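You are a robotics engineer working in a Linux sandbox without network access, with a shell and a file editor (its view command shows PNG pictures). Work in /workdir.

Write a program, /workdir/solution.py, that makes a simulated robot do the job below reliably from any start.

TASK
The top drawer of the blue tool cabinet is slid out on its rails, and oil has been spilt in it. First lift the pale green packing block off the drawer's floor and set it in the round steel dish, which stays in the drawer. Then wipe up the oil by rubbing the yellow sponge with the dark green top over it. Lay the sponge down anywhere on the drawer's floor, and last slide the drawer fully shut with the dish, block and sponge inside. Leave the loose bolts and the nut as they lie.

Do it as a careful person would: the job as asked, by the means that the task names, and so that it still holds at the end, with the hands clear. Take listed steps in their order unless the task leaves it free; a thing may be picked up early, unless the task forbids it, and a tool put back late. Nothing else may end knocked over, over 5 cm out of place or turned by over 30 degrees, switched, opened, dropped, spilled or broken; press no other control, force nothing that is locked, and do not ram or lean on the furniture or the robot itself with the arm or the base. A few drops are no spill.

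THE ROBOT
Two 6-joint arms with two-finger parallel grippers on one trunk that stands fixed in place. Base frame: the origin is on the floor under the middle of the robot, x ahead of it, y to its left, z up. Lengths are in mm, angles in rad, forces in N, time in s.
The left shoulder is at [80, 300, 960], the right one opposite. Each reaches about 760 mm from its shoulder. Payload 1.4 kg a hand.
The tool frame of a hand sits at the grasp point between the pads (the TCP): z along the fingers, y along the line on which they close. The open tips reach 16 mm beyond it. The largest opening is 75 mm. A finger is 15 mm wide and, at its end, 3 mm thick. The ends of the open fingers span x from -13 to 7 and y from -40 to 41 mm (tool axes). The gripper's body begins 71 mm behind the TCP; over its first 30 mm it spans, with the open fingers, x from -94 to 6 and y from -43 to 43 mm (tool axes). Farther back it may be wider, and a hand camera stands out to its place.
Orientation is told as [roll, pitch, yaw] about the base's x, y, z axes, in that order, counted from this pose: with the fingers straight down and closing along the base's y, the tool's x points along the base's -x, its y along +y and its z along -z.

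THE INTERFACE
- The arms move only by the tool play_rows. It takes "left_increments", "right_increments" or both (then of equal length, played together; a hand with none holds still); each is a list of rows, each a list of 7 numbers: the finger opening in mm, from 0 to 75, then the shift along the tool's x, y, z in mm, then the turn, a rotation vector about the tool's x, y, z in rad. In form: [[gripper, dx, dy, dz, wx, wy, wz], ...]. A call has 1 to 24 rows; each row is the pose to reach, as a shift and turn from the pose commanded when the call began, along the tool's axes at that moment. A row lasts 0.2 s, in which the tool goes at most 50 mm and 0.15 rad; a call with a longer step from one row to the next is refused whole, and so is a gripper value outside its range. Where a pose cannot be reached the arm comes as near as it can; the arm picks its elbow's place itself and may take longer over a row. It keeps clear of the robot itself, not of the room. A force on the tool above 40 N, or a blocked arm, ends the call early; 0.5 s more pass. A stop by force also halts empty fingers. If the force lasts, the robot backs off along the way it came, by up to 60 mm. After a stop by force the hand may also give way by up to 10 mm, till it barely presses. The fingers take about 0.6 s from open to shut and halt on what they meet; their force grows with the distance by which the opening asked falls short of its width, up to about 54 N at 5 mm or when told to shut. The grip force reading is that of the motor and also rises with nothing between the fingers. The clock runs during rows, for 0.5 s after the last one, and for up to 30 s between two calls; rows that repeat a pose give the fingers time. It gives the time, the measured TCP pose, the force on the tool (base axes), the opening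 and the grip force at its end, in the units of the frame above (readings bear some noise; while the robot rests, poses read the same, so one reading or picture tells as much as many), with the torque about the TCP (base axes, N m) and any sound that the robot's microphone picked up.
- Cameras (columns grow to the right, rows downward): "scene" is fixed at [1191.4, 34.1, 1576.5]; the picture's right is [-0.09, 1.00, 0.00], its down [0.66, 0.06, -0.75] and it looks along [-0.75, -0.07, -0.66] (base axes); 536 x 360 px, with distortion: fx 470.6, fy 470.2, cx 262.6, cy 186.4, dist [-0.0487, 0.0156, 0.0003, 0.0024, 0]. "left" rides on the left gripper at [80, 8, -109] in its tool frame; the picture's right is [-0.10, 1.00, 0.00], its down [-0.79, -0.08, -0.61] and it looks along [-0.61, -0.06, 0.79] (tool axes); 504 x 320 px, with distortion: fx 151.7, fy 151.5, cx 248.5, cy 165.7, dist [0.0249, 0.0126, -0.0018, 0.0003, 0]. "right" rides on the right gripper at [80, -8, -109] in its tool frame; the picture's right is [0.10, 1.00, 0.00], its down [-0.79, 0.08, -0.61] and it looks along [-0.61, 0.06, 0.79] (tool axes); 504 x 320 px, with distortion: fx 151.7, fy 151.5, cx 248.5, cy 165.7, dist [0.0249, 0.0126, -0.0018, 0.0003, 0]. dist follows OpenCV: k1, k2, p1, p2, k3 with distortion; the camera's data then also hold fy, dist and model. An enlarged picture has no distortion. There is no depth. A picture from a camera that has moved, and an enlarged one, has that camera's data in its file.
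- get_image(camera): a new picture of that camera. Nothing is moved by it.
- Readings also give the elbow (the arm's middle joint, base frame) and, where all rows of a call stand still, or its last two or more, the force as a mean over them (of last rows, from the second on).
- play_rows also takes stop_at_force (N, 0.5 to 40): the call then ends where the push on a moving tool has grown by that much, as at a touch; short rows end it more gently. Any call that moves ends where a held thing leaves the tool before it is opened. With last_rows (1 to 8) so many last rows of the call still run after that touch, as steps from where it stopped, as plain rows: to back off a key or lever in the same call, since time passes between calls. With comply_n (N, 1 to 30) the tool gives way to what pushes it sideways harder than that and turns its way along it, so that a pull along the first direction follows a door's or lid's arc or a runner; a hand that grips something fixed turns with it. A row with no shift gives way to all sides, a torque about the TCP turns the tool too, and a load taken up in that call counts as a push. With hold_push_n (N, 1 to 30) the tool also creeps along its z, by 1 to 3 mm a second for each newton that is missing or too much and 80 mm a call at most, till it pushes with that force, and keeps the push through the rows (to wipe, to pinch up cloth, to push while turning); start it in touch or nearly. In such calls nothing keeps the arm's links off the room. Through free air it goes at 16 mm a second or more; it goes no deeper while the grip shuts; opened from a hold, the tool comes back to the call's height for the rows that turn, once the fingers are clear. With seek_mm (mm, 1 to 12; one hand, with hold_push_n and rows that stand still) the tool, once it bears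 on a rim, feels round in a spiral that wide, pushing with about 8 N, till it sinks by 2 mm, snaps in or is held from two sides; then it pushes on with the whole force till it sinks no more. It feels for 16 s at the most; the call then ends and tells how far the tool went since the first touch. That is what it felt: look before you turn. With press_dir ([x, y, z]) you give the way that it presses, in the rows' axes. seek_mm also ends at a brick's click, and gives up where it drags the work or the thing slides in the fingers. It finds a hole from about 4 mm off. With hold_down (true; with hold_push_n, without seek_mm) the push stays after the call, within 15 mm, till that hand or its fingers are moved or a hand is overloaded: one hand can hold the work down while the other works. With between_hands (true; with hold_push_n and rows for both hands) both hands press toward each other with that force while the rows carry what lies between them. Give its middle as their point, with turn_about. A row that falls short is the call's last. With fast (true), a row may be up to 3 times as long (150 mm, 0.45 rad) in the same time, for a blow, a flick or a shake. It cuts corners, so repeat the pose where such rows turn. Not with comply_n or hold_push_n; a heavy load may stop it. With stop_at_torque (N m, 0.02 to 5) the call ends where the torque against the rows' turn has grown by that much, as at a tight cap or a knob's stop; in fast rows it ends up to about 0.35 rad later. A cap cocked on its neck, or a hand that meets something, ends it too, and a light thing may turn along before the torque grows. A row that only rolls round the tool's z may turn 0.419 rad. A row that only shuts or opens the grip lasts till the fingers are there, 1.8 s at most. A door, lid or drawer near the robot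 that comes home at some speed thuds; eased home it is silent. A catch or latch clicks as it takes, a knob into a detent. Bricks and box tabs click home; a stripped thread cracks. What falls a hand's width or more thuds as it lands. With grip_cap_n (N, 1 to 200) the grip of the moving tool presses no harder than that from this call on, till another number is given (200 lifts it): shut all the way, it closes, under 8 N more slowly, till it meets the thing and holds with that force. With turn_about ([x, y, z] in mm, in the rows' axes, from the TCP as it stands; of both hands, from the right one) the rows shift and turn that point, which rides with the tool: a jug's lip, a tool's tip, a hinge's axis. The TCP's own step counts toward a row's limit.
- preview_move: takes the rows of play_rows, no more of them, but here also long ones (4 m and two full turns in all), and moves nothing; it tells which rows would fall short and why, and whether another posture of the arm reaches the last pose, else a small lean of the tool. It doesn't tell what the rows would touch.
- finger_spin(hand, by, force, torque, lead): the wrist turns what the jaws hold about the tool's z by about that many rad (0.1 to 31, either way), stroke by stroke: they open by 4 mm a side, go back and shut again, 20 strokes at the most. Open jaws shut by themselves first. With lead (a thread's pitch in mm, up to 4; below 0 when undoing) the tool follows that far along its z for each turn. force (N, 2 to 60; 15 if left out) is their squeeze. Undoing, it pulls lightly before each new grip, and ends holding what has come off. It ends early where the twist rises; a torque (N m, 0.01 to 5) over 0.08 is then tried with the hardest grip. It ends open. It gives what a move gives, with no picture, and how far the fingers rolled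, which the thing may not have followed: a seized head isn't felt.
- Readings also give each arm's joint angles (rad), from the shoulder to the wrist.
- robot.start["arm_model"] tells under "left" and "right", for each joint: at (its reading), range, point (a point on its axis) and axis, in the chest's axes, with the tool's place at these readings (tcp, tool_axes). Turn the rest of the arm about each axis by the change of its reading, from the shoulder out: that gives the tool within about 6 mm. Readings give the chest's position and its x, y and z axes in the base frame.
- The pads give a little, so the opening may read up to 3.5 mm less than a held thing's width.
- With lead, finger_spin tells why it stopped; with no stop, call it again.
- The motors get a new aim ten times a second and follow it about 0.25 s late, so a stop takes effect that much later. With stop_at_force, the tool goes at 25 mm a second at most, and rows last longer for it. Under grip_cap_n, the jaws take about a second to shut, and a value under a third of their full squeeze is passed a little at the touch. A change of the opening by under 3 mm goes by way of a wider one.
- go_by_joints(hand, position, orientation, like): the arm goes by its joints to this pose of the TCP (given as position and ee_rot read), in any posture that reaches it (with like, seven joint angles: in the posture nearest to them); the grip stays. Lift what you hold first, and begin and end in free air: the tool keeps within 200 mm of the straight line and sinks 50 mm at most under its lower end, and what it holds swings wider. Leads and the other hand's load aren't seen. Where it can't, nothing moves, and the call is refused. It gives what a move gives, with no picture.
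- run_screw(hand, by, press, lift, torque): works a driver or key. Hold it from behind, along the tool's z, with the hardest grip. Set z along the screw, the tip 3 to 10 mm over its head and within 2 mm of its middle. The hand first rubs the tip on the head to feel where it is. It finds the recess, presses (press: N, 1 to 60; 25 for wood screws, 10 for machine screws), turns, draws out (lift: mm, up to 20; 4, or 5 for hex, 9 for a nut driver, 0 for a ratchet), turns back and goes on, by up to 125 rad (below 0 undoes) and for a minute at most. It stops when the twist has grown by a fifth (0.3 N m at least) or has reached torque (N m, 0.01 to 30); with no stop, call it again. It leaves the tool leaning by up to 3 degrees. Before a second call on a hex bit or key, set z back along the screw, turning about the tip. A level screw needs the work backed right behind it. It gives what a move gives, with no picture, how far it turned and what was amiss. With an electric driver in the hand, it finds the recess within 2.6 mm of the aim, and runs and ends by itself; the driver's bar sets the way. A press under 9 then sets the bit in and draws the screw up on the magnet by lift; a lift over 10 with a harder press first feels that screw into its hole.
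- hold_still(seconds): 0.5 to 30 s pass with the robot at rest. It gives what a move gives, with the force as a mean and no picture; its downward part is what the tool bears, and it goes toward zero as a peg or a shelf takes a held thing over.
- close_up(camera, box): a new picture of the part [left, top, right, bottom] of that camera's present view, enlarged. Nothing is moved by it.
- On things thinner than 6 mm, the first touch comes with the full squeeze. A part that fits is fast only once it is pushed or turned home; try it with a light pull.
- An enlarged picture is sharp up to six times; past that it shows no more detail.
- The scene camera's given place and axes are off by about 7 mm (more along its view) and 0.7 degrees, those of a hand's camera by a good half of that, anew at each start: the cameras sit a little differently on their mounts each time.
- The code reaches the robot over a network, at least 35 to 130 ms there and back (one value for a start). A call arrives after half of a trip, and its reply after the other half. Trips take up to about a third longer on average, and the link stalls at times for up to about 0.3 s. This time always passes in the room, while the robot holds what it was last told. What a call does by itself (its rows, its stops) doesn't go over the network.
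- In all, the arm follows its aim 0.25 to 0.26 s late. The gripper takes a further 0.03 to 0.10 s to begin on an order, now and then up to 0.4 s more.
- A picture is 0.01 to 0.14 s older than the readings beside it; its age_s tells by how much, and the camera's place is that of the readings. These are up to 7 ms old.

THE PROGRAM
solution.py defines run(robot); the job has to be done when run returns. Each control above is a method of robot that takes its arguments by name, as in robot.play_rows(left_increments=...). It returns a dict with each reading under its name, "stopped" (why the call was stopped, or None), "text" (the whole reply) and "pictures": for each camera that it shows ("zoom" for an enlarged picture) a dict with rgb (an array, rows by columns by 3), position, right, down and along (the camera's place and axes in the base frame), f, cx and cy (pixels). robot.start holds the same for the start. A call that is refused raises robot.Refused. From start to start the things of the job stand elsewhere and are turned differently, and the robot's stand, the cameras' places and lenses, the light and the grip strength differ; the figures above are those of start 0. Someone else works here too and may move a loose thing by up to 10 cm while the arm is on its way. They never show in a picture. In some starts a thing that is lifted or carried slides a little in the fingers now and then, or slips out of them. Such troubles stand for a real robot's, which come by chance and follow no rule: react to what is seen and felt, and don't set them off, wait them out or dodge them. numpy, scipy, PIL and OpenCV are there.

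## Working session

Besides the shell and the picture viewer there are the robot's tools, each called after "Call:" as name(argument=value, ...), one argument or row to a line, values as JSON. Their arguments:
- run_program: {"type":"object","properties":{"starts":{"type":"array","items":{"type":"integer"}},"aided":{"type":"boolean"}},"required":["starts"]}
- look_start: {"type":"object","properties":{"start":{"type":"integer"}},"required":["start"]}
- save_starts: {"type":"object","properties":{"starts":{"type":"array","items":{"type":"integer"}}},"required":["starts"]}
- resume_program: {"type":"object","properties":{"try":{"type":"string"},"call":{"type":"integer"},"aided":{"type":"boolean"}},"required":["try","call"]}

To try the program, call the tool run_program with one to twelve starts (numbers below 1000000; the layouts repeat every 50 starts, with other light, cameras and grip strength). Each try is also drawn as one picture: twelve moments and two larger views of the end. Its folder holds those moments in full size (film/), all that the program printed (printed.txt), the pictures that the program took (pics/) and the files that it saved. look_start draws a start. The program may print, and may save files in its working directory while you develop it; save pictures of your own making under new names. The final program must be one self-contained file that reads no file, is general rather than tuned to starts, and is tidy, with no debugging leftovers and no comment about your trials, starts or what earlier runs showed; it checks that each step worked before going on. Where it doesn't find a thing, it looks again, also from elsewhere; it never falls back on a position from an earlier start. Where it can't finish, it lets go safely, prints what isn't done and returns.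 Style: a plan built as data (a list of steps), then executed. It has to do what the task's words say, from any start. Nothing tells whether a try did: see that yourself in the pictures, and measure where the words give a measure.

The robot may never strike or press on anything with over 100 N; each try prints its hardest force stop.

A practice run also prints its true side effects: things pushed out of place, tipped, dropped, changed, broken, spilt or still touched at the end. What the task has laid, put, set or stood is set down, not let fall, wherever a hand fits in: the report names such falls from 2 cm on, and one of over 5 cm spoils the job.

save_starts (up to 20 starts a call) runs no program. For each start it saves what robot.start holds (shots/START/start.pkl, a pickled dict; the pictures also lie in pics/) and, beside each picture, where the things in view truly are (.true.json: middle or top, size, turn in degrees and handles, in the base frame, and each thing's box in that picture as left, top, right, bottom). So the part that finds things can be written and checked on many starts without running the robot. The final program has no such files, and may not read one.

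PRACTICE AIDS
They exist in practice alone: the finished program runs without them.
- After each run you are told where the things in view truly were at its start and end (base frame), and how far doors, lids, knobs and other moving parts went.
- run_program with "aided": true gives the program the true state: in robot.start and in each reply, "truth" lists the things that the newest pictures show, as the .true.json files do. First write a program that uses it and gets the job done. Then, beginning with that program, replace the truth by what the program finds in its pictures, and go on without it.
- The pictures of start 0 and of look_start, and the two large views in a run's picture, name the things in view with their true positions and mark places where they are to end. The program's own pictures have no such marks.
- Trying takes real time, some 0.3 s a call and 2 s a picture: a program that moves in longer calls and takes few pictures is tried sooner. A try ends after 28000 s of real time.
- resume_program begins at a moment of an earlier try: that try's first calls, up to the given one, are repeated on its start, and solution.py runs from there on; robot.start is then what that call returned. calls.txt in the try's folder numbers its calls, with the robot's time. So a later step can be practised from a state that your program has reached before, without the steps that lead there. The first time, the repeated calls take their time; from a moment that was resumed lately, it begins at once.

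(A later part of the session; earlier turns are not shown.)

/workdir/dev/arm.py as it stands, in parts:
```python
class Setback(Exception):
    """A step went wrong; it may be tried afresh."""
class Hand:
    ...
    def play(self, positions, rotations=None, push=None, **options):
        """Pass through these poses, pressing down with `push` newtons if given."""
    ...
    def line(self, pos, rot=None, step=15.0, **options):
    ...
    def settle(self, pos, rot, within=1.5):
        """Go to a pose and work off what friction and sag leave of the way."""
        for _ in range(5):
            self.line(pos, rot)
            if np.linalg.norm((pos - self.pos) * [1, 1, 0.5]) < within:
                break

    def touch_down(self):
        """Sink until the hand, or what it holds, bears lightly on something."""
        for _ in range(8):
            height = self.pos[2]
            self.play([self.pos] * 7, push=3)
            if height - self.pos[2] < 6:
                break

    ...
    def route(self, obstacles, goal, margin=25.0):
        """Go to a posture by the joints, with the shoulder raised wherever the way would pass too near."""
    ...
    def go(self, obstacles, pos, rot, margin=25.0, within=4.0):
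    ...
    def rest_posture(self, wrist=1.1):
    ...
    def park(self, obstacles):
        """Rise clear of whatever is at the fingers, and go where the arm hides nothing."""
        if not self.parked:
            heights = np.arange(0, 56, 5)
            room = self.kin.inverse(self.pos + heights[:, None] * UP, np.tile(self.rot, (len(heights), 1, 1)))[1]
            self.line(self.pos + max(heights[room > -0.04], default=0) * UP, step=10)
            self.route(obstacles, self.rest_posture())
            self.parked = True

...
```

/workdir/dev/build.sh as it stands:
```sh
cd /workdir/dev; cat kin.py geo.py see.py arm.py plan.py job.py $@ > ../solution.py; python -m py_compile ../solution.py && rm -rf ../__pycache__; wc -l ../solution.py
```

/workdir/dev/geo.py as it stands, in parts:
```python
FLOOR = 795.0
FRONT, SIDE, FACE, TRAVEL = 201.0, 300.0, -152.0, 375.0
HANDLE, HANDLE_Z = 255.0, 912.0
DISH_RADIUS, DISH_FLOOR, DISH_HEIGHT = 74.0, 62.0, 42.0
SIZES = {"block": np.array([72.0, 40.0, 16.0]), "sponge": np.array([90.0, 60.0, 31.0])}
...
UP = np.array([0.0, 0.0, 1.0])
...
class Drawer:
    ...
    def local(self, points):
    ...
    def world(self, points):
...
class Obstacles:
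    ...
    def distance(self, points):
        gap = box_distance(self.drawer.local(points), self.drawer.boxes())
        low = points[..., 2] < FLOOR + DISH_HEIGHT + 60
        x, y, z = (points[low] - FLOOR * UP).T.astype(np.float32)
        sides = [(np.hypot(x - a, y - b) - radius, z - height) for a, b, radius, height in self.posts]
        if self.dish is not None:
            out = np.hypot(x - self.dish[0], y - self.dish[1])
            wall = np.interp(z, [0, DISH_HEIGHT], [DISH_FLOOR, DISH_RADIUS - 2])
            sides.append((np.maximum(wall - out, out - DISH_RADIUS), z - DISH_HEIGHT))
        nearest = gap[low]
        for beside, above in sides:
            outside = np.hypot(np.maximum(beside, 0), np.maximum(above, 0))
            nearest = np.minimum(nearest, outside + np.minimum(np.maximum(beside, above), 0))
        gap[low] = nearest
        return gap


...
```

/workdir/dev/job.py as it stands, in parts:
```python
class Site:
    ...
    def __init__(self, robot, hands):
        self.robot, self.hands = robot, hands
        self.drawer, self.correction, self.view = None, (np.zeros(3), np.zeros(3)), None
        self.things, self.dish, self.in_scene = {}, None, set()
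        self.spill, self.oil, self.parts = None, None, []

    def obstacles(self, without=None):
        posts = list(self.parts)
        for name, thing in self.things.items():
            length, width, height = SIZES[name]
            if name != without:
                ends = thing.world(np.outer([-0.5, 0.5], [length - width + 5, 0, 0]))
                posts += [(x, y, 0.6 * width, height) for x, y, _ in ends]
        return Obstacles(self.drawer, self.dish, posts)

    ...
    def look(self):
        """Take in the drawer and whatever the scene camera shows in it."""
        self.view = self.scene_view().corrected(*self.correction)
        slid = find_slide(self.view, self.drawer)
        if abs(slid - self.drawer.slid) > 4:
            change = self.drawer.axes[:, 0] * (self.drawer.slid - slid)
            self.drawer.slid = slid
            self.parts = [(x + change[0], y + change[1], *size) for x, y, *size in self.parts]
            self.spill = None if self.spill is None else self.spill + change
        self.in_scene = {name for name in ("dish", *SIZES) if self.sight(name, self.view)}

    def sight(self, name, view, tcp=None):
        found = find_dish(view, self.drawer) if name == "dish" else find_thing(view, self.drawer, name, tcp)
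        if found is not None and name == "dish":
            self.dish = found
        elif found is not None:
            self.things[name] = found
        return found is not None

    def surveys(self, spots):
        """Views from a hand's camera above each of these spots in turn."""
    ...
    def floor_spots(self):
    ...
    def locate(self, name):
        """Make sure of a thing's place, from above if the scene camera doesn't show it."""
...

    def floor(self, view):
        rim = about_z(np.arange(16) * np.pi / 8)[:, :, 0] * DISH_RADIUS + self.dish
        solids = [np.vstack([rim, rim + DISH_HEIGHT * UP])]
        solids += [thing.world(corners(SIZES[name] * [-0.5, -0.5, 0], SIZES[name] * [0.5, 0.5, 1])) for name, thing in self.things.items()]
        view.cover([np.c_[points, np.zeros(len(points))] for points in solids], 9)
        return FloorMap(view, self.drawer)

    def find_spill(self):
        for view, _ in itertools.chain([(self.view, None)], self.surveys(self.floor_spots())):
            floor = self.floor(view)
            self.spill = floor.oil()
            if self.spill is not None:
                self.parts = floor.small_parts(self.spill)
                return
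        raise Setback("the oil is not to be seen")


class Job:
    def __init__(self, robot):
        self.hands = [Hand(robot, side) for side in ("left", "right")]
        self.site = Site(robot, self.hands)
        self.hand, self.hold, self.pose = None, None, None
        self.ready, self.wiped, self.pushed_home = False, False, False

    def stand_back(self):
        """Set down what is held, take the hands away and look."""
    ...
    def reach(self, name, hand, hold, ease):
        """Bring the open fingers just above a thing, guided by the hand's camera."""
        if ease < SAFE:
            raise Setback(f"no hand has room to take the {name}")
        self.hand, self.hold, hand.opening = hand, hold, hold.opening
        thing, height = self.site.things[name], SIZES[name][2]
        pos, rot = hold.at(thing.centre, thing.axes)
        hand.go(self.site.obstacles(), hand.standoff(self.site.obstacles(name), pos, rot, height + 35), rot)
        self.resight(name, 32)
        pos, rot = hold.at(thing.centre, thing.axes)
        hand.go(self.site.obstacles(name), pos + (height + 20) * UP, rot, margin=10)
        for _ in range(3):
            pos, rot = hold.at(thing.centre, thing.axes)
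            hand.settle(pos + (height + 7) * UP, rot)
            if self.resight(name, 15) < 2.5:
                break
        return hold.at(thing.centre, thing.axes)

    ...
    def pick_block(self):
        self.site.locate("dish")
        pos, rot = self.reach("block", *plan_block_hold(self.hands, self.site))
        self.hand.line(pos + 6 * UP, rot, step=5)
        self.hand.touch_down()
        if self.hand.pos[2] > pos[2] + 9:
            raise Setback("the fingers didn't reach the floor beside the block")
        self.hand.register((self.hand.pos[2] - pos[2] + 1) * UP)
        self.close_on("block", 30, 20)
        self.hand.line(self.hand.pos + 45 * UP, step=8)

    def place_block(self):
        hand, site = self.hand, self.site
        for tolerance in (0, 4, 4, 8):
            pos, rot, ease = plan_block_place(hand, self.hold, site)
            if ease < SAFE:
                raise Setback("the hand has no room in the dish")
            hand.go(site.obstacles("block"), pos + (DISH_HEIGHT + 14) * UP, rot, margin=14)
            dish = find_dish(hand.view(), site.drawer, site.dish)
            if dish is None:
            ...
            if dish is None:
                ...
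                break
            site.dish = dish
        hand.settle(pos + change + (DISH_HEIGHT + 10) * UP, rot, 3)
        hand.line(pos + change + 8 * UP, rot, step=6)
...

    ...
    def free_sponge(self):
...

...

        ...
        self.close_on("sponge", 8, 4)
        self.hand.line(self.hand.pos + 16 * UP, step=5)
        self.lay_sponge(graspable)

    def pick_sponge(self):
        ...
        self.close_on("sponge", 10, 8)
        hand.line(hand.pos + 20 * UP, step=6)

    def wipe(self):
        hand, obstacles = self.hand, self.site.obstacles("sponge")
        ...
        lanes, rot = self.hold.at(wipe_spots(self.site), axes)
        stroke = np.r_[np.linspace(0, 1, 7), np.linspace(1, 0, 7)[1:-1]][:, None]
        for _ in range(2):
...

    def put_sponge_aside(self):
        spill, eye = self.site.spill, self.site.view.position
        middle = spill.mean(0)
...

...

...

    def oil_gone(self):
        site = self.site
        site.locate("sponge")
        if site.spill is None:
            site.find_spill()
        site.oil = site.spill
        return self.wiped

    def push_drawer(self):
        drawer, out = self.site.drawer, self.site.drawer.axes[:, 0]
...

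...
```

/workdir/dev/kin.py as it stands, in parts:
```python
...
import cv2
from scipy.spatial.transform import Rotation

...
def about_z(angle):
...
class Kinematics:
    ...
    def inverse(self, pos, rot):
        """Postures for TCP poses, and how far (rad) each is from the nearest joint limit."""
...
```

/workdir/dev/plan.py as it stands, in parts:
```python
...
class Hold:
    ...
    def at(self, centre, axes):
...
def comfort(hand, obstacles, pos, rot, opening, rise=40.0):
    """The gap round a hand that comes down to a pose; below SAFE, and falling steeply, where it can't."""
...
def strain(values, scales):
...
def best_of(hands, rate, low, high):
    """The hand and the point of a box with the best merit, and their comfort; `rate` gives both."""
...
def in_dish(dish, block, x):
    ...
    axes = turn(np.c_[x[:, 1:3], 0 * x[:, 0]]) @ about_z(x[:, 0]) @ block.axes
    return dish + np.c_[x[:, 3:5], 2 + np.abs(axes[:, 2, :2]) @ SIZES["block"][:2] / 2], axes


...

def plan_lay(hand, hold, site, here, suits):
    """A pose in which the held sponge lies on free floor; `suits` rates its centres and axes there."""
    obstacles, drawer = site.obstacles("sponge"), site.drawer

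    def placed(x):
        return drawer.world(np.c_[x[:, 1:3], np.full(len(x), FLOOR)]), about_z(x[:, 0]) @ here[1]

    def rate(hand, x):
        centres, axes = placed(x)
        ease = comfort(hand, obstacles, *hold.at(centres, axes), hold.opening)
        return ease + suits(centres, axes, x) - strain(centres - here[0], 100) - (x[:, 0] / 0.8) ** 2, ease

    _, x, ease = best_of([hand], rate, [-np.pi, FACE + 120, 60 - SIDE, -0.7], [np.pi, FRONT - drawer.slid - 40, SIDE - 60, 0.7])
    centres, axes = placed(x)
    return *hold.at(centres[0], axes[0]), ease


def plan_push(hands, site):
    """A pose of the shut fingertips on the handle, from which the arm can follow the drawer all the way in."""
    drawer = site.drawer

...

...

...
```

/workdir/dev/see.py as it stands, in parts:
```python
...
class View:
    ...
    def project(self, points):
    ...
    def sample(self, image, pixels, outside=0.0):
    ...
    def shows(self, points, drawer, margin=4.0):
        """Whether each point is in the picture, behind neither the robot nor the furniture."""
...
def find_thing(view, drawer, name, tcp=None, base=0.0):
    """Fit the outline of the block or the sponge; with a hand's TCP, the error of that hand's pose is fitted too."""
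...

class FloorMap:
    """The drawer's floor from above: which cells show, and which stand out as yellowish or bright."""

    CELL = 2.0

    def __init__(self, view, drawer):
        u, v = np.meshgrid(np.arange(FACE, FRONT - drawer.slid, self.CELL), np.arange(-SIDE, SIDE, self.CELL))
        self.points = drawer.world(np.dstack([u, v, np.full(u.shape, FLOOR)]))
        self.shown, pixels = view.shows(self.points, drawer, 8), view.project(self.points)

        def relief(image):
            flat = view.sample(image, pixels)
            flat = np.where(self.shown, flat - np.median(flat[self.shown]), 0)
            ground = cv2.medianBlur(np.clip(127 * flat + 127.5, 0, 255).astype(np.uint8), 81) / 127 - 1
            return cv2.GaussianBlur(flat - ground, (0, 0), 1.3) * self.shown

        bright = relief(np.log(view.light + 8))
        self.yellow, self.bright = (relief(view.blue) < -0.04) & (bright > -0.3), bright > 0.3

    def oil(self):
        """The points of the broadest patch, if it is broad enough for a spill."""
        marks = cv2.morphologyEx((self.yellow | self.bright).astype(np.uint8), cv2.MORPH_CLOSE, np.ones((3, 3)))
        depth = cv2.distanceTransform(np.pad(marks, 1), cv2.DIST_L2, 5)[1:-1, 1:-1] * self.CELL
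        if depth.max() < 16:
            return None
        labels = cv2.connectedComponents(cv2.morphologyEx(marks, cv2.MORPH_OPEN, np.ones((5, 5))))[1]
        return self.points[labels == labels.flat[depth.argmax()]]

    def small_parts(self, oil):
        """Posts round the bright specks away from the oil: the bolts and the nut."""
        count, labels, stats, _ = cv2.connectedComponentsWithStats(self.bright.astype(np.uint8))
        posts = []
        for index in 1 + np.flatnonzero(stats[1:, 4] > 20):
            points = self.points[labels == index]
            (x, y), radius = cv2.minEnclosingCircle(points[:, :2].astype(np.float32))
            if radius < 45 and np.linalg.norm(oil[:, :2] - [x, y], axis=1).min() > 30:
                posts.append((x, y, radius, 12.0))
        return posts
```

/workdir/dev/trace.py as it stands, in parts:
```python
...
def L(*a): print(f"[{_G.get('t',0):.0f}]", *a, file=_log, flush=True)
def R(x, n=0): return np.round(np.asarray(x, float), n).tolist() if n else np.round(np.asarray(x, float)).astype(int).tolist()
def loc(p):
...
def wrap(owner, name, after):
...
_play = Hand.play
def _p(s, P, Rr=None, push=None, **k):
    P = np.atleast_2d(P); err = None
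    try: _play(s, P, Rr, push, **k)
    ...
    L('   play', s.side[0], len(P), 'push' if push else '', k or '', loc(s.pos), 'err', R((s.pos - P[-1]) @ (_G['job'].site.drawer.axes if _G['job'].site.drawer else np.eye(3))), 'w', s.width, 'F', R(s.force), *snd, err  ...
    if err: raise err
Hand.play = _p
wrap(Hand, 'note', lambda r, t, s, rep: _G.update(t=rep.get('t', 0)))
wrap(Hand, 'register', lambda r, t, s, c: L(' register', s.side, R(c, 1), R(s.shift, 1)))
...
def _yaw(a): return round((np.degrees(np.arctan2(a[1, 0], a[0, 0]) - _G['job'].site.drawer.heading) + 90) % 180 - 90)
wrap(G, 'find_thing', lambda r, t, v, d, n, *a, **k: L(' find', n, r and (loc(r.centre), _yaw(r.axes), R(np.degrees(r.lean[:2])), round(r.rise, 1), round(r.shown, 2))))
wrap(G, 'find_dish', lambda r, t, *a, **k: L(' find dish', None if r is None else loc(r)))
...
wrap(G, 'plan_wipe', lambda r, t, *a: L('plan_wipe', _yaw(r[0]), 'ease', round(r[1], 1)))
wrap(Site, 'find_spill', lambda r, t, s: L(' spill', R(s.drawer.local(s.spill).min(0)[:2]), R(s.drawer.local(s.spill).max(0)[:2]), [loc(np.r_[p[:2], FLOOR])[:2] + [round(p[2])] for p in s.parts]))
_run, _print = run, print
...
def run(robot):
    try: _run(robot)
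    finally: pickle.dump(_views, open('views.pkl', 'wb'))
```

View /workdir/dev/v.png

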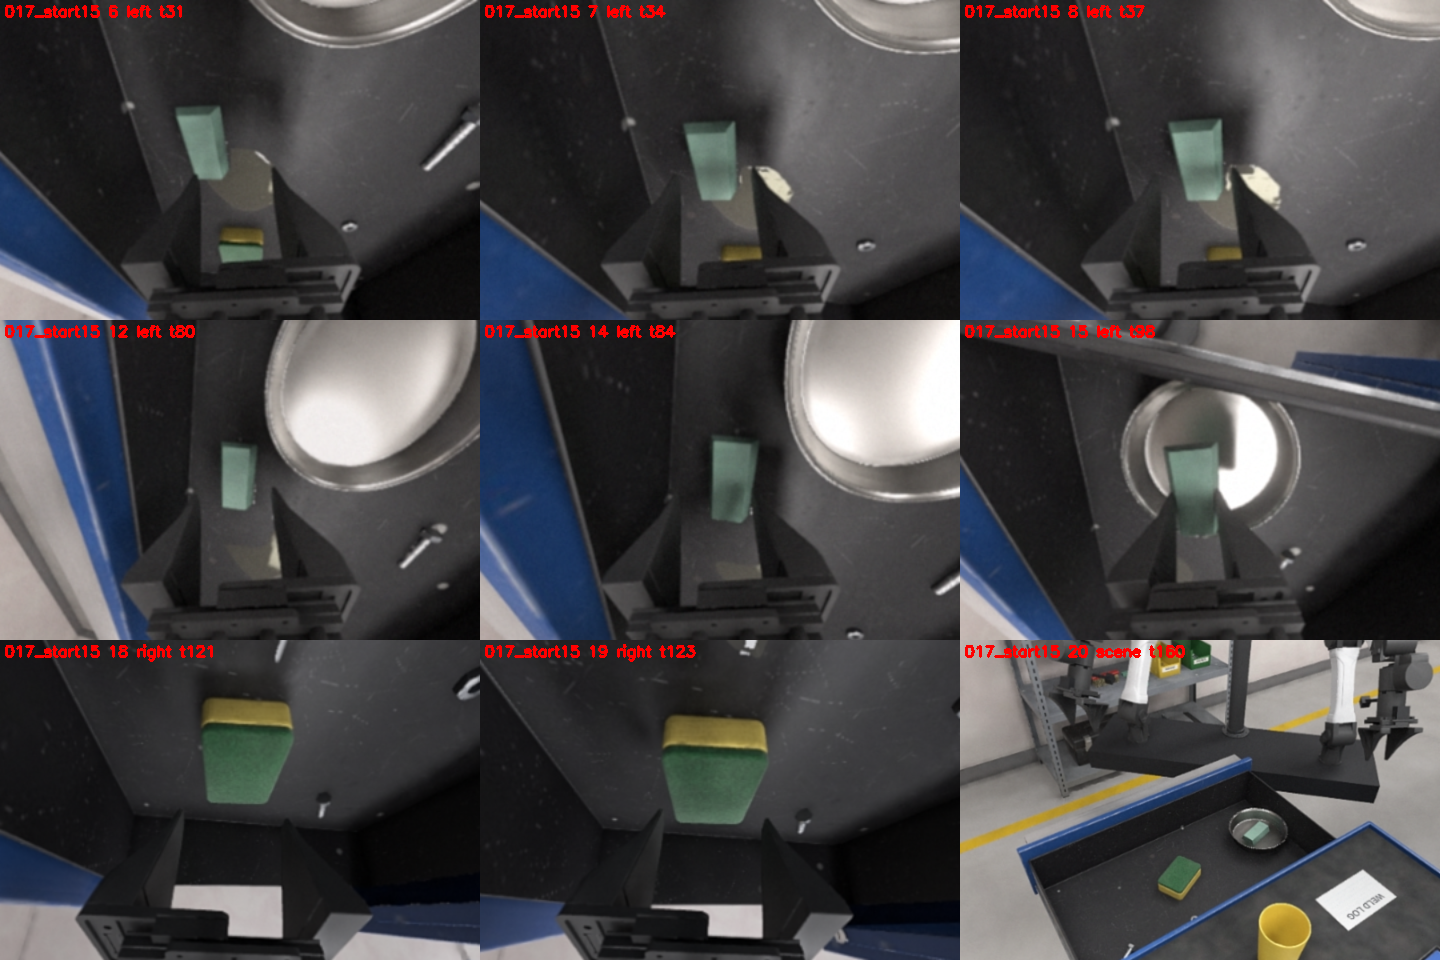

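```bash
cd /workdir/dev; cat > ed.py <<'E'
def sub(f,*pairs):
    s=open(f'/workdir/dev/{f}.py').read()
    for a,b in zip(pairs[::2],pairs[1::2]):
        assert s.count(a)==1,(f,s.count(a),a); s=s.replace(a,b)
    open(f'/workdir/dev/{f}.py','w').write(s)
def between(f,a,b,new):
    s=open(f'/workdir/dev/{f}.py').read(); i=s.index(a); j=s.index(b,i+1) if b else len(s)
    open(f'/workdir/dev/{f}.py','w').write(s[:i]+new+s[j:])
E
python - <<'E'
from ed import *
sub('geo',"DISH_RADIUS, DISH_FLOOR, DISH_HEIGHT = 74.0, 62.0, 42.0","DISH_RADIUS, DISH_HEIGHT, DISH_FLOOR, DISH_BASE = 74.0, 42.0, 62.0, 14.0",
 "np.interp(z, [0, DISH_HEIGHT]","np.interp(z, [DISH_BASE, DISH_HEIGHT]")
sub('plan',"np.c_[x[:, 3:5], 2 + np.abs","np.c_[x[:, 3:5], DISH_BASE + np.abs")
between('plan','def plan_lay(','def plan_push(','''def plan_lay(hand, hold, site, here, suits):
    """A pose in which the held sponge lies on free floor; `suits` rates its centres and axes there."""
    obstacles, drawer = site.obstacles("sponge"), site.drawer
    footprint = np.array([[x, y, 0] for x in (-30, 0, 30) for y in (-15, 15)] + [[0, 30, 0], [0, -30, 0]])

    def placed(x):
        return drawer.world(np.c_[x[:, 1:3], np.full(len(x), FLOOR)]), about_z(x[:, 0]) @ here[1]

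    def rate(hand, x):
        centres, axes = placed(x)
        room = site.floor.room(centres[:, None] + footprint @ np.swapaxes(axes, 1, 2), drawer).min(1)
        ease = np.minimum(comfort(hand, obstacles, *hold.at(centres, axes), hold.opening), room - 20)
        return ease + suits(centres, axes, x) - strain(centres - here[0], 100) - (x[:, 0] / 0.8) ** 2, ease

    _, x, ease = best_of([hand], rate, [-np.pi, FACE + 60, 60 - SIDE, -0.7], [np.pi, FRONT - drawer.slid - 40, SIDE - 60, 0.7])
    centres, axes = placed(x)
    return *hold.at(centres[0], axes[0]), ease


''')
between('see','class FloorMap:',None,'''class FloorMap:
    """The drawer's floor from above: which cells show, and which stand out as yellowish or bright."""

    CELL = 2.0

    def __init__(self, view, drawer):
        u, v = np.meshgrid(np.arange(FACE - TRAVEL, FRONT, self.CELL), np.arange(-SIDE, SIDE, self.CELL))
        self.cells = np.dstack([u, v, np.full(u.shape, FLOOR)])
        points = drawer.world(self.cells - [drawer.slid, 0, 0])
        self.shown, pixels = view.shows(points, drawer, 8), view.project(points)

        def relief(image):
            flat = view.sample(image, pixels)
            flat = np.where(self.shown, flat - np.median(flat[self.shown]), 0)
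            ground = cv2.medianBlur(np.clip(127 * flat + 127.5, 0, 255).astype(np.uint8), 81) / 127 - 1
            return cv2.GaussianBlur(flat - ground, (0, 0), 1.3) * self.shown

        bright = relief(np.log(view.light + 8))
        self.yellow, self.bright = (relief(view.blue) < -0.04) & (bright > -0.3), bright > 0.3
        self.marks = cv2.morphologyEx((self.yellow | self.bright).astype(np.uint8), cv2.MORPH_CLOSE, np.ones((3, 3)))
        self.free, self.parts = None, []

    def depth(self, mask):
        return cv2.distanceTransform(np.pad(mask.astype(np.uint8), 1), cv2.DIST_L2, 5)[1:-1, 1:-1] * self.CELL

    def points(self, mask, drawer):
        return drawer.world(self.cells[mask] - [drawer.slid, 0, 0])

    def spill(self):
        """The cells of the broadest patch, if it is broad enough for a spill."""
        depth = self.depth(self.marks)
        labels = cv2.connectedComponents(cv2.morphologyEx(self.marks, cv2.MORPH_OPEN, np.ones((5, 5))))[1]
        return labels == labels.flat[depth.argmax()] if depth.max() > 16 else None

    def traces(self, spill):
        """The cells on and round a spill that are still oily."""
        return (cv2.morphologyEx(self.marks, cv2.MORPH_OPEN, np.ones((5, 5))) > 0) & (self.depth(~spill) < 20)

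    def sort_out(self, spill):
        """Tell the bolts and the nut, bright specks away from the spill, from the free floor."""
        specks = self.bright & (self.depth(~spill) > 25)
        _, labels, stats, _ = cv2.connectedComponentsWithStats(specks.astype(np.uint8))
        self.parts = [labels == index for index in 1 + np.flatnonzero(stats[1:, 4] > 25)]
        self.free = self.depth(self.shown & ~np.any(self.parts + [~self.shown], 0))

    def posts(self, drawer):
        circles = [cv2.minEnclosingCircle(self.points(part, drawer)[:, :2].astype(np.float32)) for part in self.parts]
        return [(x, y, radius, 12.0) for (x, y), radius in circles if radius < 45]

    def room(self, points, drawer):
        """How far the floor is known to be free round each point."""
        column, row, _ = np.moveaxis((drawer.local(points) + [drawer.slid, 0, 0] - self.cells[0, 0]) / self.CELL, -1, 0)
        return ndimage.map_coordinates(self.free, [row, column], order=1)
''')
sub('kin',"from scipy.spatial","from scipy import ndimage\nfrom scipy.spatial")
sub('arm','''            self.line(pos, rot)
            if np.linalg.norm((pos''','''            self.line(pos, rot, step=5)
            if np.linalg.norm((pos''',
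'''    def touch_down(self):''','''    def rise(self, height):
        """Go straight up, as far as the joints allow."""
        heights = np.arange(0, height + 1, 2)
        room = self.kin.inverse(self.pos + heights[:, None] * UP, np.tile(self.rot, (len(heights), 1, 1)))[1]
        goal, rot = self.pos + max(heights[room > -0.04], default=0) * UP, self.rot
        for _ in range(3):
            if goal[2] - self.pos[2] > 5:
                self.line(goal, rot, step=7)

    def touch_down(self):''')
between('arm','            heights = np.arange(0, 56, 5)','            self.route(obstacles, self.rest_posture())','            self.rise(50)\n')
sub('job',"self.spill, self.oil, self.parts = None, None, []","self.floor, self.spill, self.oil = None, None, None",
"posts = list(self.parts)","posts = [] if self.floor is None else self.floor.posts(self.drawer)",
'''        if abs(slid - self.drawer.slid) > 4:
            change = self.drawer.axes[:, 0] * (self.drawer.slid - slid)
            self.drawer.slid = slid
            self.parts = [(x + change[0], y + change[1], *size) for x, y, *size in self.parts]
            self.spill = None if self.spill is None else self.spill + change
''','''        if abs(slid - self.drawer.slid) > 4:
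            self.drawer.slid = slid
''',
'''        if found is not None and name == "dish":
            self.dish = found
        elif found is not None:
            self.things[name] = found
        return found is not None
''','''        if found is None:
            return False
        if name == "dish":
            self.dish = found
        elif self.dish is not None and np.linalg.norm(found.centre - self.dish) < DISH_RADIUS:
            self.things[name] = find_thing(view, self.drawer, name, tcp, DISH_BASE) or found
        else:
            self.things[name] = found
        return True
''',"def floor(self, view):","def map_floor(self, view):",
"hand.settle(pos + (height + 7) * UP, rot)","hand.settle(pos + (height + 10) * UP, rot)",
"pos + (height + 20) * UP, rot, margin=10)","pos + (height + 22) * UP, rot, margin=10)",
"self.hand.line(self.hand.pos + 45 * UP, step=8)","self.hand.rise(45)",
"pos + (DISH_HEIGHT + 14) * UP, rot, margin=14)","pos + (DISH_HEIGHT - DISH_BASE + 16) * UP, rot, margin=14)",
"hand.settle(pos + change + (DISH_HEIGHT + 10) * UP, rot, 3)","hand.settle(pos + change + (DISH_HEIGHT - DISH_BASE + 10) * UP, rot, 3)",
"self.hand.line(self.hand.pos + 16 * UP, step=5)","self.hand.rise(16)",
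"hand.line(hand.pos + 20 * UP, step=6)\n\n    def wipe","hand.rise(20)\n\n    def wipe",
"spill, eye = self.site.spill, self.site.view.position","spill, eye = self.site.floor.points(self.site.spill, self.site.drawer), self.site.view.position")
between('job','    def find_spill(self):','class Job','''    def find_oil(self):
        """Find the spill or, once it is known, what is left of it."""
        spots = self.floor_spots() if self.spill is None else [self.floor.points(self.spill, self.drawer).mean(0)]
        for view, _ in itertools.chain([(self.view, None)], self.surveys(spots)):
            floor = self.map_floor(view)
            spill = floor.spill() if self.spill is None else self.spill
            if spill is not None and (floor.shown[spill].mean() > 0.9 or floor.traces(spill).sum() > 50):
                floor.sort_out(spill)
                self.floor, self.spill, self.oil = floor, spill, floor.points(floor.traces(spill), self.drawer)
                return
        raise Setback("the oil's place is not to be seen")


''')
between('job','        stroke = np.r_','    def put_sponge_aside','''        hand.go(obstacles, lanes[0, 0] + 16 * UP, rot, margin=12, within=6)
        hand.line(lanes[0, 0] + 3 * UP, rot, step=5)
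        hand.touch_down()
        stroke = np.r_[np.linspace(0, 1, 8), np.linspace(1, 0, 8)[1:]][:, None]
        path = np.vstack([start + stroke * (end - start) for start, end in lanes])
        hand.play(np.c_[path[:, :2], np.full(len(path), hand.pos[2])], rot, push=3)
        self.wiped = True
        hand.rise(20)

''')
between('job','    def oil_gone(self):','    def push_drawer','''    def oil_gone(self):
        self.site.locate("sponge")
        self.site.find_oil()
        return self.wiped and len(self.site.oil) < 25

''')
sub('trace',"wrap(Site, 'find_spill', lambda r, t, s: L(' spill', R(s.drawer.local(s.spill).min(0)[:2]), R(s.drawer.local(s.spill).max(0)[:2]), [loc(np.r_[p[:2], FLOOR])[:2] + [round(p[2])] for p in s.parts]))",
"wrap(Site, 'find_oil', lambda r, t, s: L(' oil', len(s.oil), len(s.oil) and (R(s.drawer.local(s.oil).min(0)[:2]), R(s.drawer.local(s.oil).max(0)[:2])), [loc(np.r_[p[:2], FLOOR])[:2] + [round(p[2])] for p in s.floor.posts(s.drawer)]))",
"round(r.rise, 1), round(r.shown, 2)","R(r.rise, 1), R(r.shown, 2)",
"_G.update(t=rep.get('t', 0))","(_G.update(t=rep.get('t', 0)), _G.update(text=rep.get('text')))",
"def _p(s, P, Rr=None, push=None, **k):\n    P = np.atleast_2d(P); err = None","_moves = []\ndef _p(s, P, Rr=None, push=None, **k):\n    P = np.atleast_2d(P); err = None; before = (s.pos + s.shift, s.rot)",
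"    if err: raise err","    _moves.append(dict(side=s.side, before=before, P=P + s.shift, R=Rr, after=(s.pos + s.shift, s.rot), push=push, force=s.force, err=bool(err), text=s.text))\n    if err: raise err",
"pickle.dump(_views, open('views.pkl', 'wb'))","pickle.dump(_views, open('views.pkl', 'wb')); pickle.dump(_moves, open('moves.pkl', 'wb'))")
E
sh build.sh trace.py
```

```text
1281 ../solution.py
```

Call:
run_program(
  starts=[24,4,17,12],
)

```text
start 24: the program ran to its end; ended at 354 s after 189 calls; force stops 0; side effects: none; picture: runs/018_start24/film.png
truly, at the start (base frame, mm): packing block middle [425.0, -71.0, 803.0], turned 125.0 degrees; steel parts dish middle [377.0, 108.0, 816.0], turned 158.0 degrees; sponge middle [613.0, -158.0, 811.0]; top tool cabinet drawer inside top [577.0, -3.0, 795.0], turned -45.0 degrees; top tool cabinet drawer middle [506.0, -74.0, 838.0], slid to 375.0 (shut 0.0, open 375.0); bolt middle [568.0, 115.0, 803.0], turned -41.0 degrees; index card middle [658.0, 304.0, 961.0], turned -45.0 degrees; rubber stamp middle [707.0, 467.0, 997.0], turned -45.0 degrees
truly, at the end (base frame, mm): packing block middle [638.0, 369.0, 817.0], turned -5.0 degrees; steel parts dish middle [642.0, 373.0, 816.0], turned 158.0 degrees; sponge middle [781.0, 300.0, 811.0]; top tool cabinet drawer middle [771.0, 191.0, 838.0], slid to -0.0 (shut 0.0, open 375.0); index card middle [658.0, 304.0, 961.0], turned -45.0 degrees; rubber stamp middle [707.0, 467.0, 997.0], turned -45.0 degrees
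truly, parts that move: top tool cabinet drawer slides from 0 (shut) to 375 (open) mm: 375 at the start, -0 to 375 on the way, -0 at the end; argon valve turns from 0 (shut) to 120 (open) degrees: 0 at the start, 0 to 0 on the way, 0 at the end; second tool cabinet drawer slides from 0 (shut) to 375 (open) mm: 0 at the start, 0 to 0 on the way, 0 at the end; third tool cabinet drawer slides from 0 (shut) to 375 (open) mm: 0 at the start, 0 to 0 on the way, 0 at the end
Trying to set the packing block in the dish: the left arm stopped: stopped in row 7 (left hand): the held thing left the tool; the commanded pose is now the measured one
Not done: slide the drawer shut

start 4: the program ran to its end; ended at 170 s after 87 calls; force stops 0; side effects: sponge was laid on the spill, not wiped over it; picture: runs/018_start4/film.png
truly, at the start (base frame, mm): packing block middle [501.0, -64.0, 803.0], turned 92.0 degrees; steel parts dish middle [412.0, 79.0, 816.0], turned -145.0 degrees; sponge middle [680.0, -136.0, 811.0]; top tool cabinet drawer inside top [648.0, -3.0, 795.0], turned -45.0 degrees; top tool cabinet drawer middle [577.0, -74.0, 838.0], slid to 375.0 (shut 0.0, open 375.0); bolt middle [638.0, 115.0, 803.0], turned -41.0 degrees; index card middle [728.0, 304.0, 961.0], turned -45.0 degrees; rubber stamp middle [778.0, 467.0, 997.0], turned -45.0 degrees; nut middle [727.0, 7.0, 799.0], turned -25.0 degrees
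truly, at the end (base frame, mm): packing block middle [571.0, -80.0, 803.0], turned 75.0 degrees; steel parts dish middle [412.0, 79.0, 816.0], turned -145.0 degrees; sponge middle [680.0, -136.0, 811.0]; top tool cabinet drawer inside top [648.0, -3.0, 795.0], turned -45.0 degrees; top tool cabinet drawer middle [577.0, -74.0, 838.0], slid to 375.0 (shut 0.0, open 375.0)
truly, parts that move: top tool cabinet drawer slides from 0 (shut) to 375 (open) mm: 375 at the start, 375 to 375 on the way, 375 at the end
Trying to set the packing block in the dish: the left arm stopped: stopped in row 7 (left hand): the held thing left the tool; the commanded pose is now the measured one
Trying to set the packing block in the dish: the left arm stopped: stopped in row 7 (left hand): the held thing left the tool; the commanded pose is now the measured one
Trying to set the packing block in the dish: the block is no longer where it was
Trying to set the packing block in the dish: the hand's camera doesn't show the block
Trying to set the packing block in the dish: the hand's camera doesn't show the block
Trying to set the packing block in the dish: the hand's camera doesn't show the block
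Not done: set the packing block in the dish; wipe up the oil and lay the sponge down; slide the drawer shut

start 17: the program ran to its end; ended at 397 s after 201 calls; force stops 0; side effects: shim block tipped; picture: runs/018_start17/film.png
truly, at the start (base frame, mm): packing block middle [435.0, 1.0, 803.0], turned 148.0 degrees; steel parts dish middle [409.0, 214.0, 816.0], turned 54.0 degrees; sponge middle [689.0, -117.0, 811.0]; top tool cabinet drawer inside top [577.0, 68.0, 795.0], turned -45.0 degrees; top tool cabinet drawer middle [506.0, -3.0, 838.0], slid to 375.0 (shut 0.0, open 375.0); bolt middle [568.0, 185.0, 803.0], turned -41.0 degrees; index card middle [658.0, 375.0, 961.0], turned -45.0 degrees; nut middle [656.0, 78.0, 799.0], turned -25.0 degrees; second tool cabinet drawer middle [771.0, 262.0, 687.0], slid to 0.0 (shut 0.0, open 375.0); plastic cup middle [806.0, 240.0, 1010.0], turned -45.0 degrees
truly, at the end (base frame, mm): packing block middle [413.0, 215.0, 817.0], turned -130.0 degrees; steel parts dish middle [412.0, 220.0, 816.0], turned 57.0 degrees; sponge middle [564.0, -17.0, 827.0]; top tool cabinet drawer inside top [581.0, 72.0, 795.0], turned -45.0 degrees; top tool cabinet drawer middle [510.0, 1.0, 838.0], slid to 369.7 (shut 0.0, open 375.0); index card middle [658.0, 375.0, 961.0], turned -45.0 degrees; bolt middle [572.0, 189.0, 803.0], turned -41.0 degrees
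truly, parts that move: top tool cabinet drawer slides from 0 (shut) to 375 (open) mm: 375 at the start, 369.3 to 375 on the way, 369.7 at the end; second tool cabinet drawer slides from 0 (shut) to 375 (open) mm: 0 at the start, 0 to 0 on the way, 0 at the end; third tool cabinet drawer slides from 0 (shut) to 375 (open) mm: 0 at the start, 0 to 0 on the way, 0 at the end
Trying to set the packing block in the dish: the left arm stopped: stopped in row 13 (left hand): the held thing left the tool; the commanded pose is now the measured one
Trying to wipe up the oil and lay the sponge down: the right arm stopped: stopped in row 3 (right hand): the held thing left the tool; the commanded pose is now the measured one
Trying to wipe up the oil and lay the sponge down: the sponge is not to be seen
Trying to wipe up the oil and lay the sponge down: the sponge is not to be seen
Trying to wipe up the oil and lay the sponge down: the sponge is not to be seen
Trying to wipe up the oil and lay the sponge down: the sponge is not to be seen
Trying to wipe up the oil and lay the sponge down: the sponge is not to be seen
Trying to wipe up the oil and lay the sponge down: the sponge is not to be seen
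Not done: wipe up the oil and lay the sponge down; slide the drawer shut

start 12: the program ran to its end; ended at 513 s after 280 calls; force stops 2, the hardest at 40 N; side effects: sponge was let fall 5 cm into its place; picture: runs/018_start12/film.png
truly, at the start (base frame, mm): packing block middle [461.0, 141.0, 803.0], turned 148.0 degrees; steel parts dish middle [513.0, 303.0, 816.0], turned -109.0 degrees; sponge middle [569.0, -152.0, 811.0]; top tool cabinet drawer inside top [606.0, 90.0, 795.0], turned -90.0 degrees; top tool cabinet drawer middle [505.0, 90.0, 838.0], slid to 375.0 (shut 0.0, open 375.0); bolt middle [682.0, 180.0, 803.0], turned -86.0 degrees; nut middle [669.0, 41.0, 799.0], turned -70.0 degrees; bolt middle [667.0, -125.0, 803.0], turned -61.0 degrees; index card middle [880.0, 250.0, 961.0], turned -90.0 degrees
truly, at the end (base frame, mm): packing block middle [532.0, 304.0, 817.0], turned 99.0 degrees; steel parts dish middle [530.0, 303.0, 816.0], turned -109.0 degrees; sponge middle [606.0, 68.0, 842.0]; top tool cabinet drawer inside top [623.0, 90.0, 795.0], turned -90.0 degrees; top tool cabinet drawer middle [522.0, 90.0, 838.0], slid to 358.1 (shut 0.0, open 375.0)
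truly, parts that move: top tool cabinet drawer slides from 0 (shut) to 375 (open) mm: 375 at the start, 357.1 to 375 on the way, 358.1 at the end; third tool cabinet drawer slides from 0 (shut) to 375 (open) mm: 0 at the start, 0 to 0 on the way, 0 at the end; second tool cabinet drawer slides from 0 (shut) to 375 (open) mm: 0 at the start, 0 to 0 on the way, 0 at the end
Trying to set the packing block in the dish: the block is no longer where it was
Trying to set the packing block in the dish: the left arm stopped: stopped in row 6 (left hand): the held thing left the tool; the commanded pose is now the measured one
Trying to set the packing block in the dish: the left arm stopped: stopped in row 7 (left hand): the held thing left the tool; the commanded pose is now the measured one
Trying to wipe up the oil and lay the sponge down: the hand's camera doesn't show the sponge
Trying to wipe up the oil and lay the sponge down: the right arm stopped: stopped in row 20 (right hand): the force on the tool passed its limit at 40 N (the readings are from after the stop); the commanded pose is now the measured one
Trying to wipe up the oil and lay the sponge down: the hand has no room over the oil
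Trying to wipe up the oil and lay the sponge down: the right arm stopped: stopped in row 12 (right hand): the force on the tool passed its limit at 40 N (the readings are from after the stop); the commanded pose is now the measured one
Trying to wipe up the oil and lay the sponge down: the left arm stopped: stopped in row 4 (left hand): the held thing left the tool; the commanded pose is now the measured one
Trying to wipe up the oil and lay the sponge down: the hand's camera doesn't show the sponge
Not done: wipe up the oil and lay the sponge down; slide the drawer shut
```

```bash
cd /workdir/runs; for s in 24 4 17 12; do echo == $s; grep -E -A2 "plan_block_hold|grip_cap_n': 30" 018_start$s/log.txt | grep -E "plan_block|grip_cap|left the|w 3" | cut -c1-125; done; echo; grep -A45 plan_push 018_start24/log.txt | head -48 | cut -c1-110
```

```text
== 24
[22] plan_block_hold 1.4s left [23, -3, 25] tilt 41 roll -15 skew 6 56.0 ease 15.0
[48]    play l 6  {'grip_cap_n': 30} [149, -75, 26] err [0, 8, 2] w 33.1 F [2, 0, 5] 
[50]    play l 7   [150, -88, 41] err [0, -13, -29] w 9.8 F [2, -1, 0] the left arm stopped: stopped in row 7 (left hand): th
[50] PRINT Trying to set the packing block in the dish: the left arm stopped: stopped in row 7 (left hand): the held thing le
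[66] plan_block_hold 1.3s right [6, -1, 21] tilt 8 roll 7 skew 2 56.0 ease 15.0
[88]    play r 6  {'grip_cap_n': 30} [130, -69, 19] err [-2, 1, -1] w 37.1 F [-2, -2, 4] 
[90]    play r 7   [138, -70, 42] err [8, -1, -21] w 35.1 F [-3, -1, -1] 
[92]    play r 4   [128, -70, 61] err [-2, -1, -2] w 35.1 F [9, 8, 0] 
== 4
[24] plan_block_hold 1.4s left [12, -2, 19] tilt 45 roll -3 skew 12 56.0 ease 15.0
[46]    play l 6  {'grip_cap_n': 30} [136, -70, 18] err [0, 1, 0] w 37.5 F [0, 0, 2] 
[48]    play l 7   [137, -75, 37] err [1, -5, -25] w 10.2 F [14, -6, -1] the left arm stopped: stopped in row 7 (left hand): 
[48] PRINT Trying to set the packing block in the dish: the left arm stopped: stopped in row 7 (left hand): the held thing le
[60] plan_block_hold 1.3s left [17, -1, 17] tilt 44 roll 0 skew 4 56.0 ease 15.0
[84]    play l 6  {'grip_cap_n': 30} [133, -67, 16] err [1, 2, 0] w 38.4 F [0, 1, 5] 
[87]    play l 7   [132, -75, 35] err [-1, -8, -25] w 9.3 F [-12, 6, 0] the left arm stopped: stopped in row 7 (left hand): t
[87] PRINT Trying to set the packing block in the dish: the left arm stopped: stopped in row 7 (left hand): the held thing le
[99] plan_block_hold 1.2s left [22, 0, 18] tilt 40 roll 0 skew 2 56.0 ease 15.0
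[116] plan_block_hold 1.3s left [15, 3, 26] tilt 31 roll -12 skew 12 56.0 ease 15.0
[134] plan_block_hold 1.0s left [-7, 3, 26] tilt 31 roll -14 skew 10 56.0 ease 15.0
[153] plan_block_hold 0.9s left [13, 3, 27] tilt 30 roll -14 skew 10 56.0 ease 15.0
== 17
[24] plan_block_hold 1.5s left [-4, -2, 24] tilt 15 roll -15 skew 5 56.0 ease 15.0
[49]    play l 6  {'grip_cap_n': 30} [143, -42, 23] err [0, 2, 0] w 34.7 F [2, -2, 6] 
[51]    play l 7   [143, -47, 51] err [0, -5, -15] w 31.5 F [-1, -1, -2] 
[52]    play l 3   [143, -43, 64] err [0, -1, -2] w 31.5 F [-3, 3, -2] 
[75] plan_block_hold 1.5s left [22, -1, 23] tilt 16 roll 8 skew 4 56.0 ease 15.0
[96]    play l 6  {'grip_cap_n': 30} [118, -93, 21] err [-1, 2, -1] w 38.7 F [3, 0, 4] 
[98]    play l 7   [122, -101, 41] err [4, -8, -24] w 38.7 F [-1, 1, -2] 
[99]    play l 4   [119, -95, 63] err [0, -2, -2] w 38.7 F [-2, 0, -3] 
== 12
[25] plan_block_hold 1.4s left [17, 2, 21] tilt 8 roll -7 skew 26 56.0 ease 15.0
[51] plan_block_hold 0.9s left [20, 3, 21] tilt 12 roll -5 skew 30 56.0 ease 14.8
[81]    play l 6  {'grip_cap_n': 30} [150, 38, 22] err [0, 1, 2] w 33.7 F [7, -4, 4] 
[83]    play l 6   [144, 42, 43] err [-7, 3, -17] w 11.9 F [-11, 6, -1] the left arm stopped: stopped in row 6 (left hand): t
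[83] PRINT Trying to set the packing block in the dish: the left arm stopped: stopped in row 6 (left hand): the held thing le
[98] plan_block_hold 1.5s left [10, 0, 19] tilt 8 roll -2 skew 1 56.0 ease 15.0
[118]    play l 6  {'grip_cap_n': 30} [120, 36, 18] err [-2, 1, 0] w 37.3 F [-3, 1, 2] 
[120]    play l 7   [119, 37, 55] err [-1, 1, -7] w 37.0 F [-11, 6, -2] 
[121]    play l 2   [119, 36, 62] err [-1, 0, 0] w 37.0 F [2, -1, -1] 
[136] plan_block_hold 1.2s left [2, 0, 18] tilt 4 roll 1 skew 1 56.0 ease 15.0
[153]    play l 6  {'grip_cap_n': 30} [82, -32, 16] err [-3, 0, 0] w 38.3 F [-2, 0, 3] 
[155]    play l 7   [82, -32, 51] err [0, 0, -9] w 37.0 F [-14, 6, -2] 
[156]    play l 2   [81, -32, 60] err [0, 0, -1] w 37.0 F [-8, 3, -2] 

[257] plan_push 0.6s [267, -129, 125] tilt 53 roll -7 ease 19.6
[266]    play l 26   [310, -128, 126] err [-1, 1, 1] w 0.0 F [1, 4, 0] 
[269]    play l 12   [262, -128, 118] err [10, 1, -7] w 0.0 F [0, -8, 0] 
[273]    play l 14   [150, -130, 117] err [9, -1, -8] w 0.0 F [1, -8, -3] 
[276]    play l 14   [39, -132, 117] err [8, -4, -8] w 0.0 F [2, -8, -6] 
[279]    play l 11   [-53, -141, 132] err [0, -12, 7] w 0.0 F [-3, -2, -3] 
[280]    play l 6   [-68, -136, 136] err [-4, -7, 11] w 0.0 F [-11, 2, 0] 
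[282]    play l 6   [-85, -127, 137] err [-7, 2, 12] w 0.0 F [-7, 1, 2] 
[284]    play l 6   [-96, -121, 134] err [-1, 8, 9] w 0.0 F [-8, 0, 1] 
[286]    play l 6   [-113, -125, 132] err [-7, 4, 7] w 0.0 F [-6, 0, 1] heard: click 
[287]    play l 5   [-114, -124, 128] err [9, 5, 3] w 0.0 F [-8, -2, 3] 
[289]    play l 4   [-73, -129, 110] err [-18, -5, -17] w 0.0 F [4, -2, 0] 
[291]    play l 8   [-71, -132, 158] err [2, -3, -2] w 0.0 F [-5, 4, -2] 
[295]    play l 17   [-55, -481, 242] err [-1, 3, 7] w 0.0 F [-1, 0, 0] 
[295]  view 24 scene
[295]  slid 244.5
[295]  find dish [-30, 170, 0]
[295]  find block None
[295]  find sponge None
[295] plan_push 0.5s [24, -85, 125] tilt 52 roll -2 ease 20.0
[301]    play l 21   [72, -91, 127] err [3, -5, 1] w 0.0 F [-6, 9, -2] 
[302]    play l 2   [69, -86, 125] err [0, 0, 0] w 0.0 F [-4, 5, -1] 
[305]    play l 13   [11, -86, 116] err [2, 0, -9] w 0.0 F [4, -6, 0] 
[307]    play l 8   [-51, -86, 123] err [1, 0, -2] w 0.0 F [-1, 0, -2] 
[309]    play l 4   [-60, -86, 126] err [1, 0, 1] w 0.0 F [-5, 3, -2] 
[310]    play l 4   [-72, -85, 127] err [-2, 0, 2] w 0.0 F [8, -8, 1] 
[311]    play l 4   [-81, -85, 128] err [1, 0, 3] w 0.0 F [4, -4, 1] 
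[313]    play l 4   [-90, -86, 128] err [1, -1, 3] w 0.0 F [-3, 3, -1] 
[314]    play l 4   [-102, -83, 128] err [-1, 2, 3] w 0.0 F [-7, 4, -1] 
[315]    play l 4   [-110, -84, 127] err [1, 1, 1] w 0.0 F [2, -2, 2] 
[317]    play l 4   [-111, -84, 126] err [9, 1, 0] w 0.0 F [-10, 2, 0] 
[318]    play l 4   [-63, -83, 114] err [-12, 1, -11] w 0.0 F [5, -4, 0] 
[320]    play l 8   [-63, -86, 168] err [0, -3, 4] w 0.0 F [0, 0, -1] 
[324]    play l 19   [-53, -481, 239] err [1, 3, 4] w 0.0 F [3, -2, 3] 
[324]  view 25 scene
[324]  slid 244.5
[324]  find dish [-30, 170, 0]
[324]  find block None
[324]  find sponge None
[324] plan_push 0.6s [24, -85, 125] tilt 52 roll -2 ease 20.0
[331]    play l 21   [74, -90, 127] err [4, -4, 1] w 0.0 F [3, -2, 1] 
[332]    play l 2   [71, -85, 126] err [2, 0, 0] w 0.0 F [-5, 6, -1] 
[335]    play l 13   [9, -87, 118] err [0, -1, -8] w 0.0 F [2, -5, 0] 
[337]    play l 7   [-51, -88, 121] err [0, -2, -4] w 0.0 F [4, -6, 0] 
[338]    play l 4   [-61, -83, 129] err [1, 3, 4] w 0.0 F [4, -5, 1] 
[340]    play l 4   [-71, -85, 133] err [0, 0, 8] w 0.0 F [0, -1, 1] 
[341]    play l 5   [-80, -85, 128] err [1, 0, 3] w 0.0 F [-8, 7, -2] 
[342]    play l 4   [-91, -86, 127] err [-1, -1, 2] w 0.0 F [-2, 1, 1] 
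```

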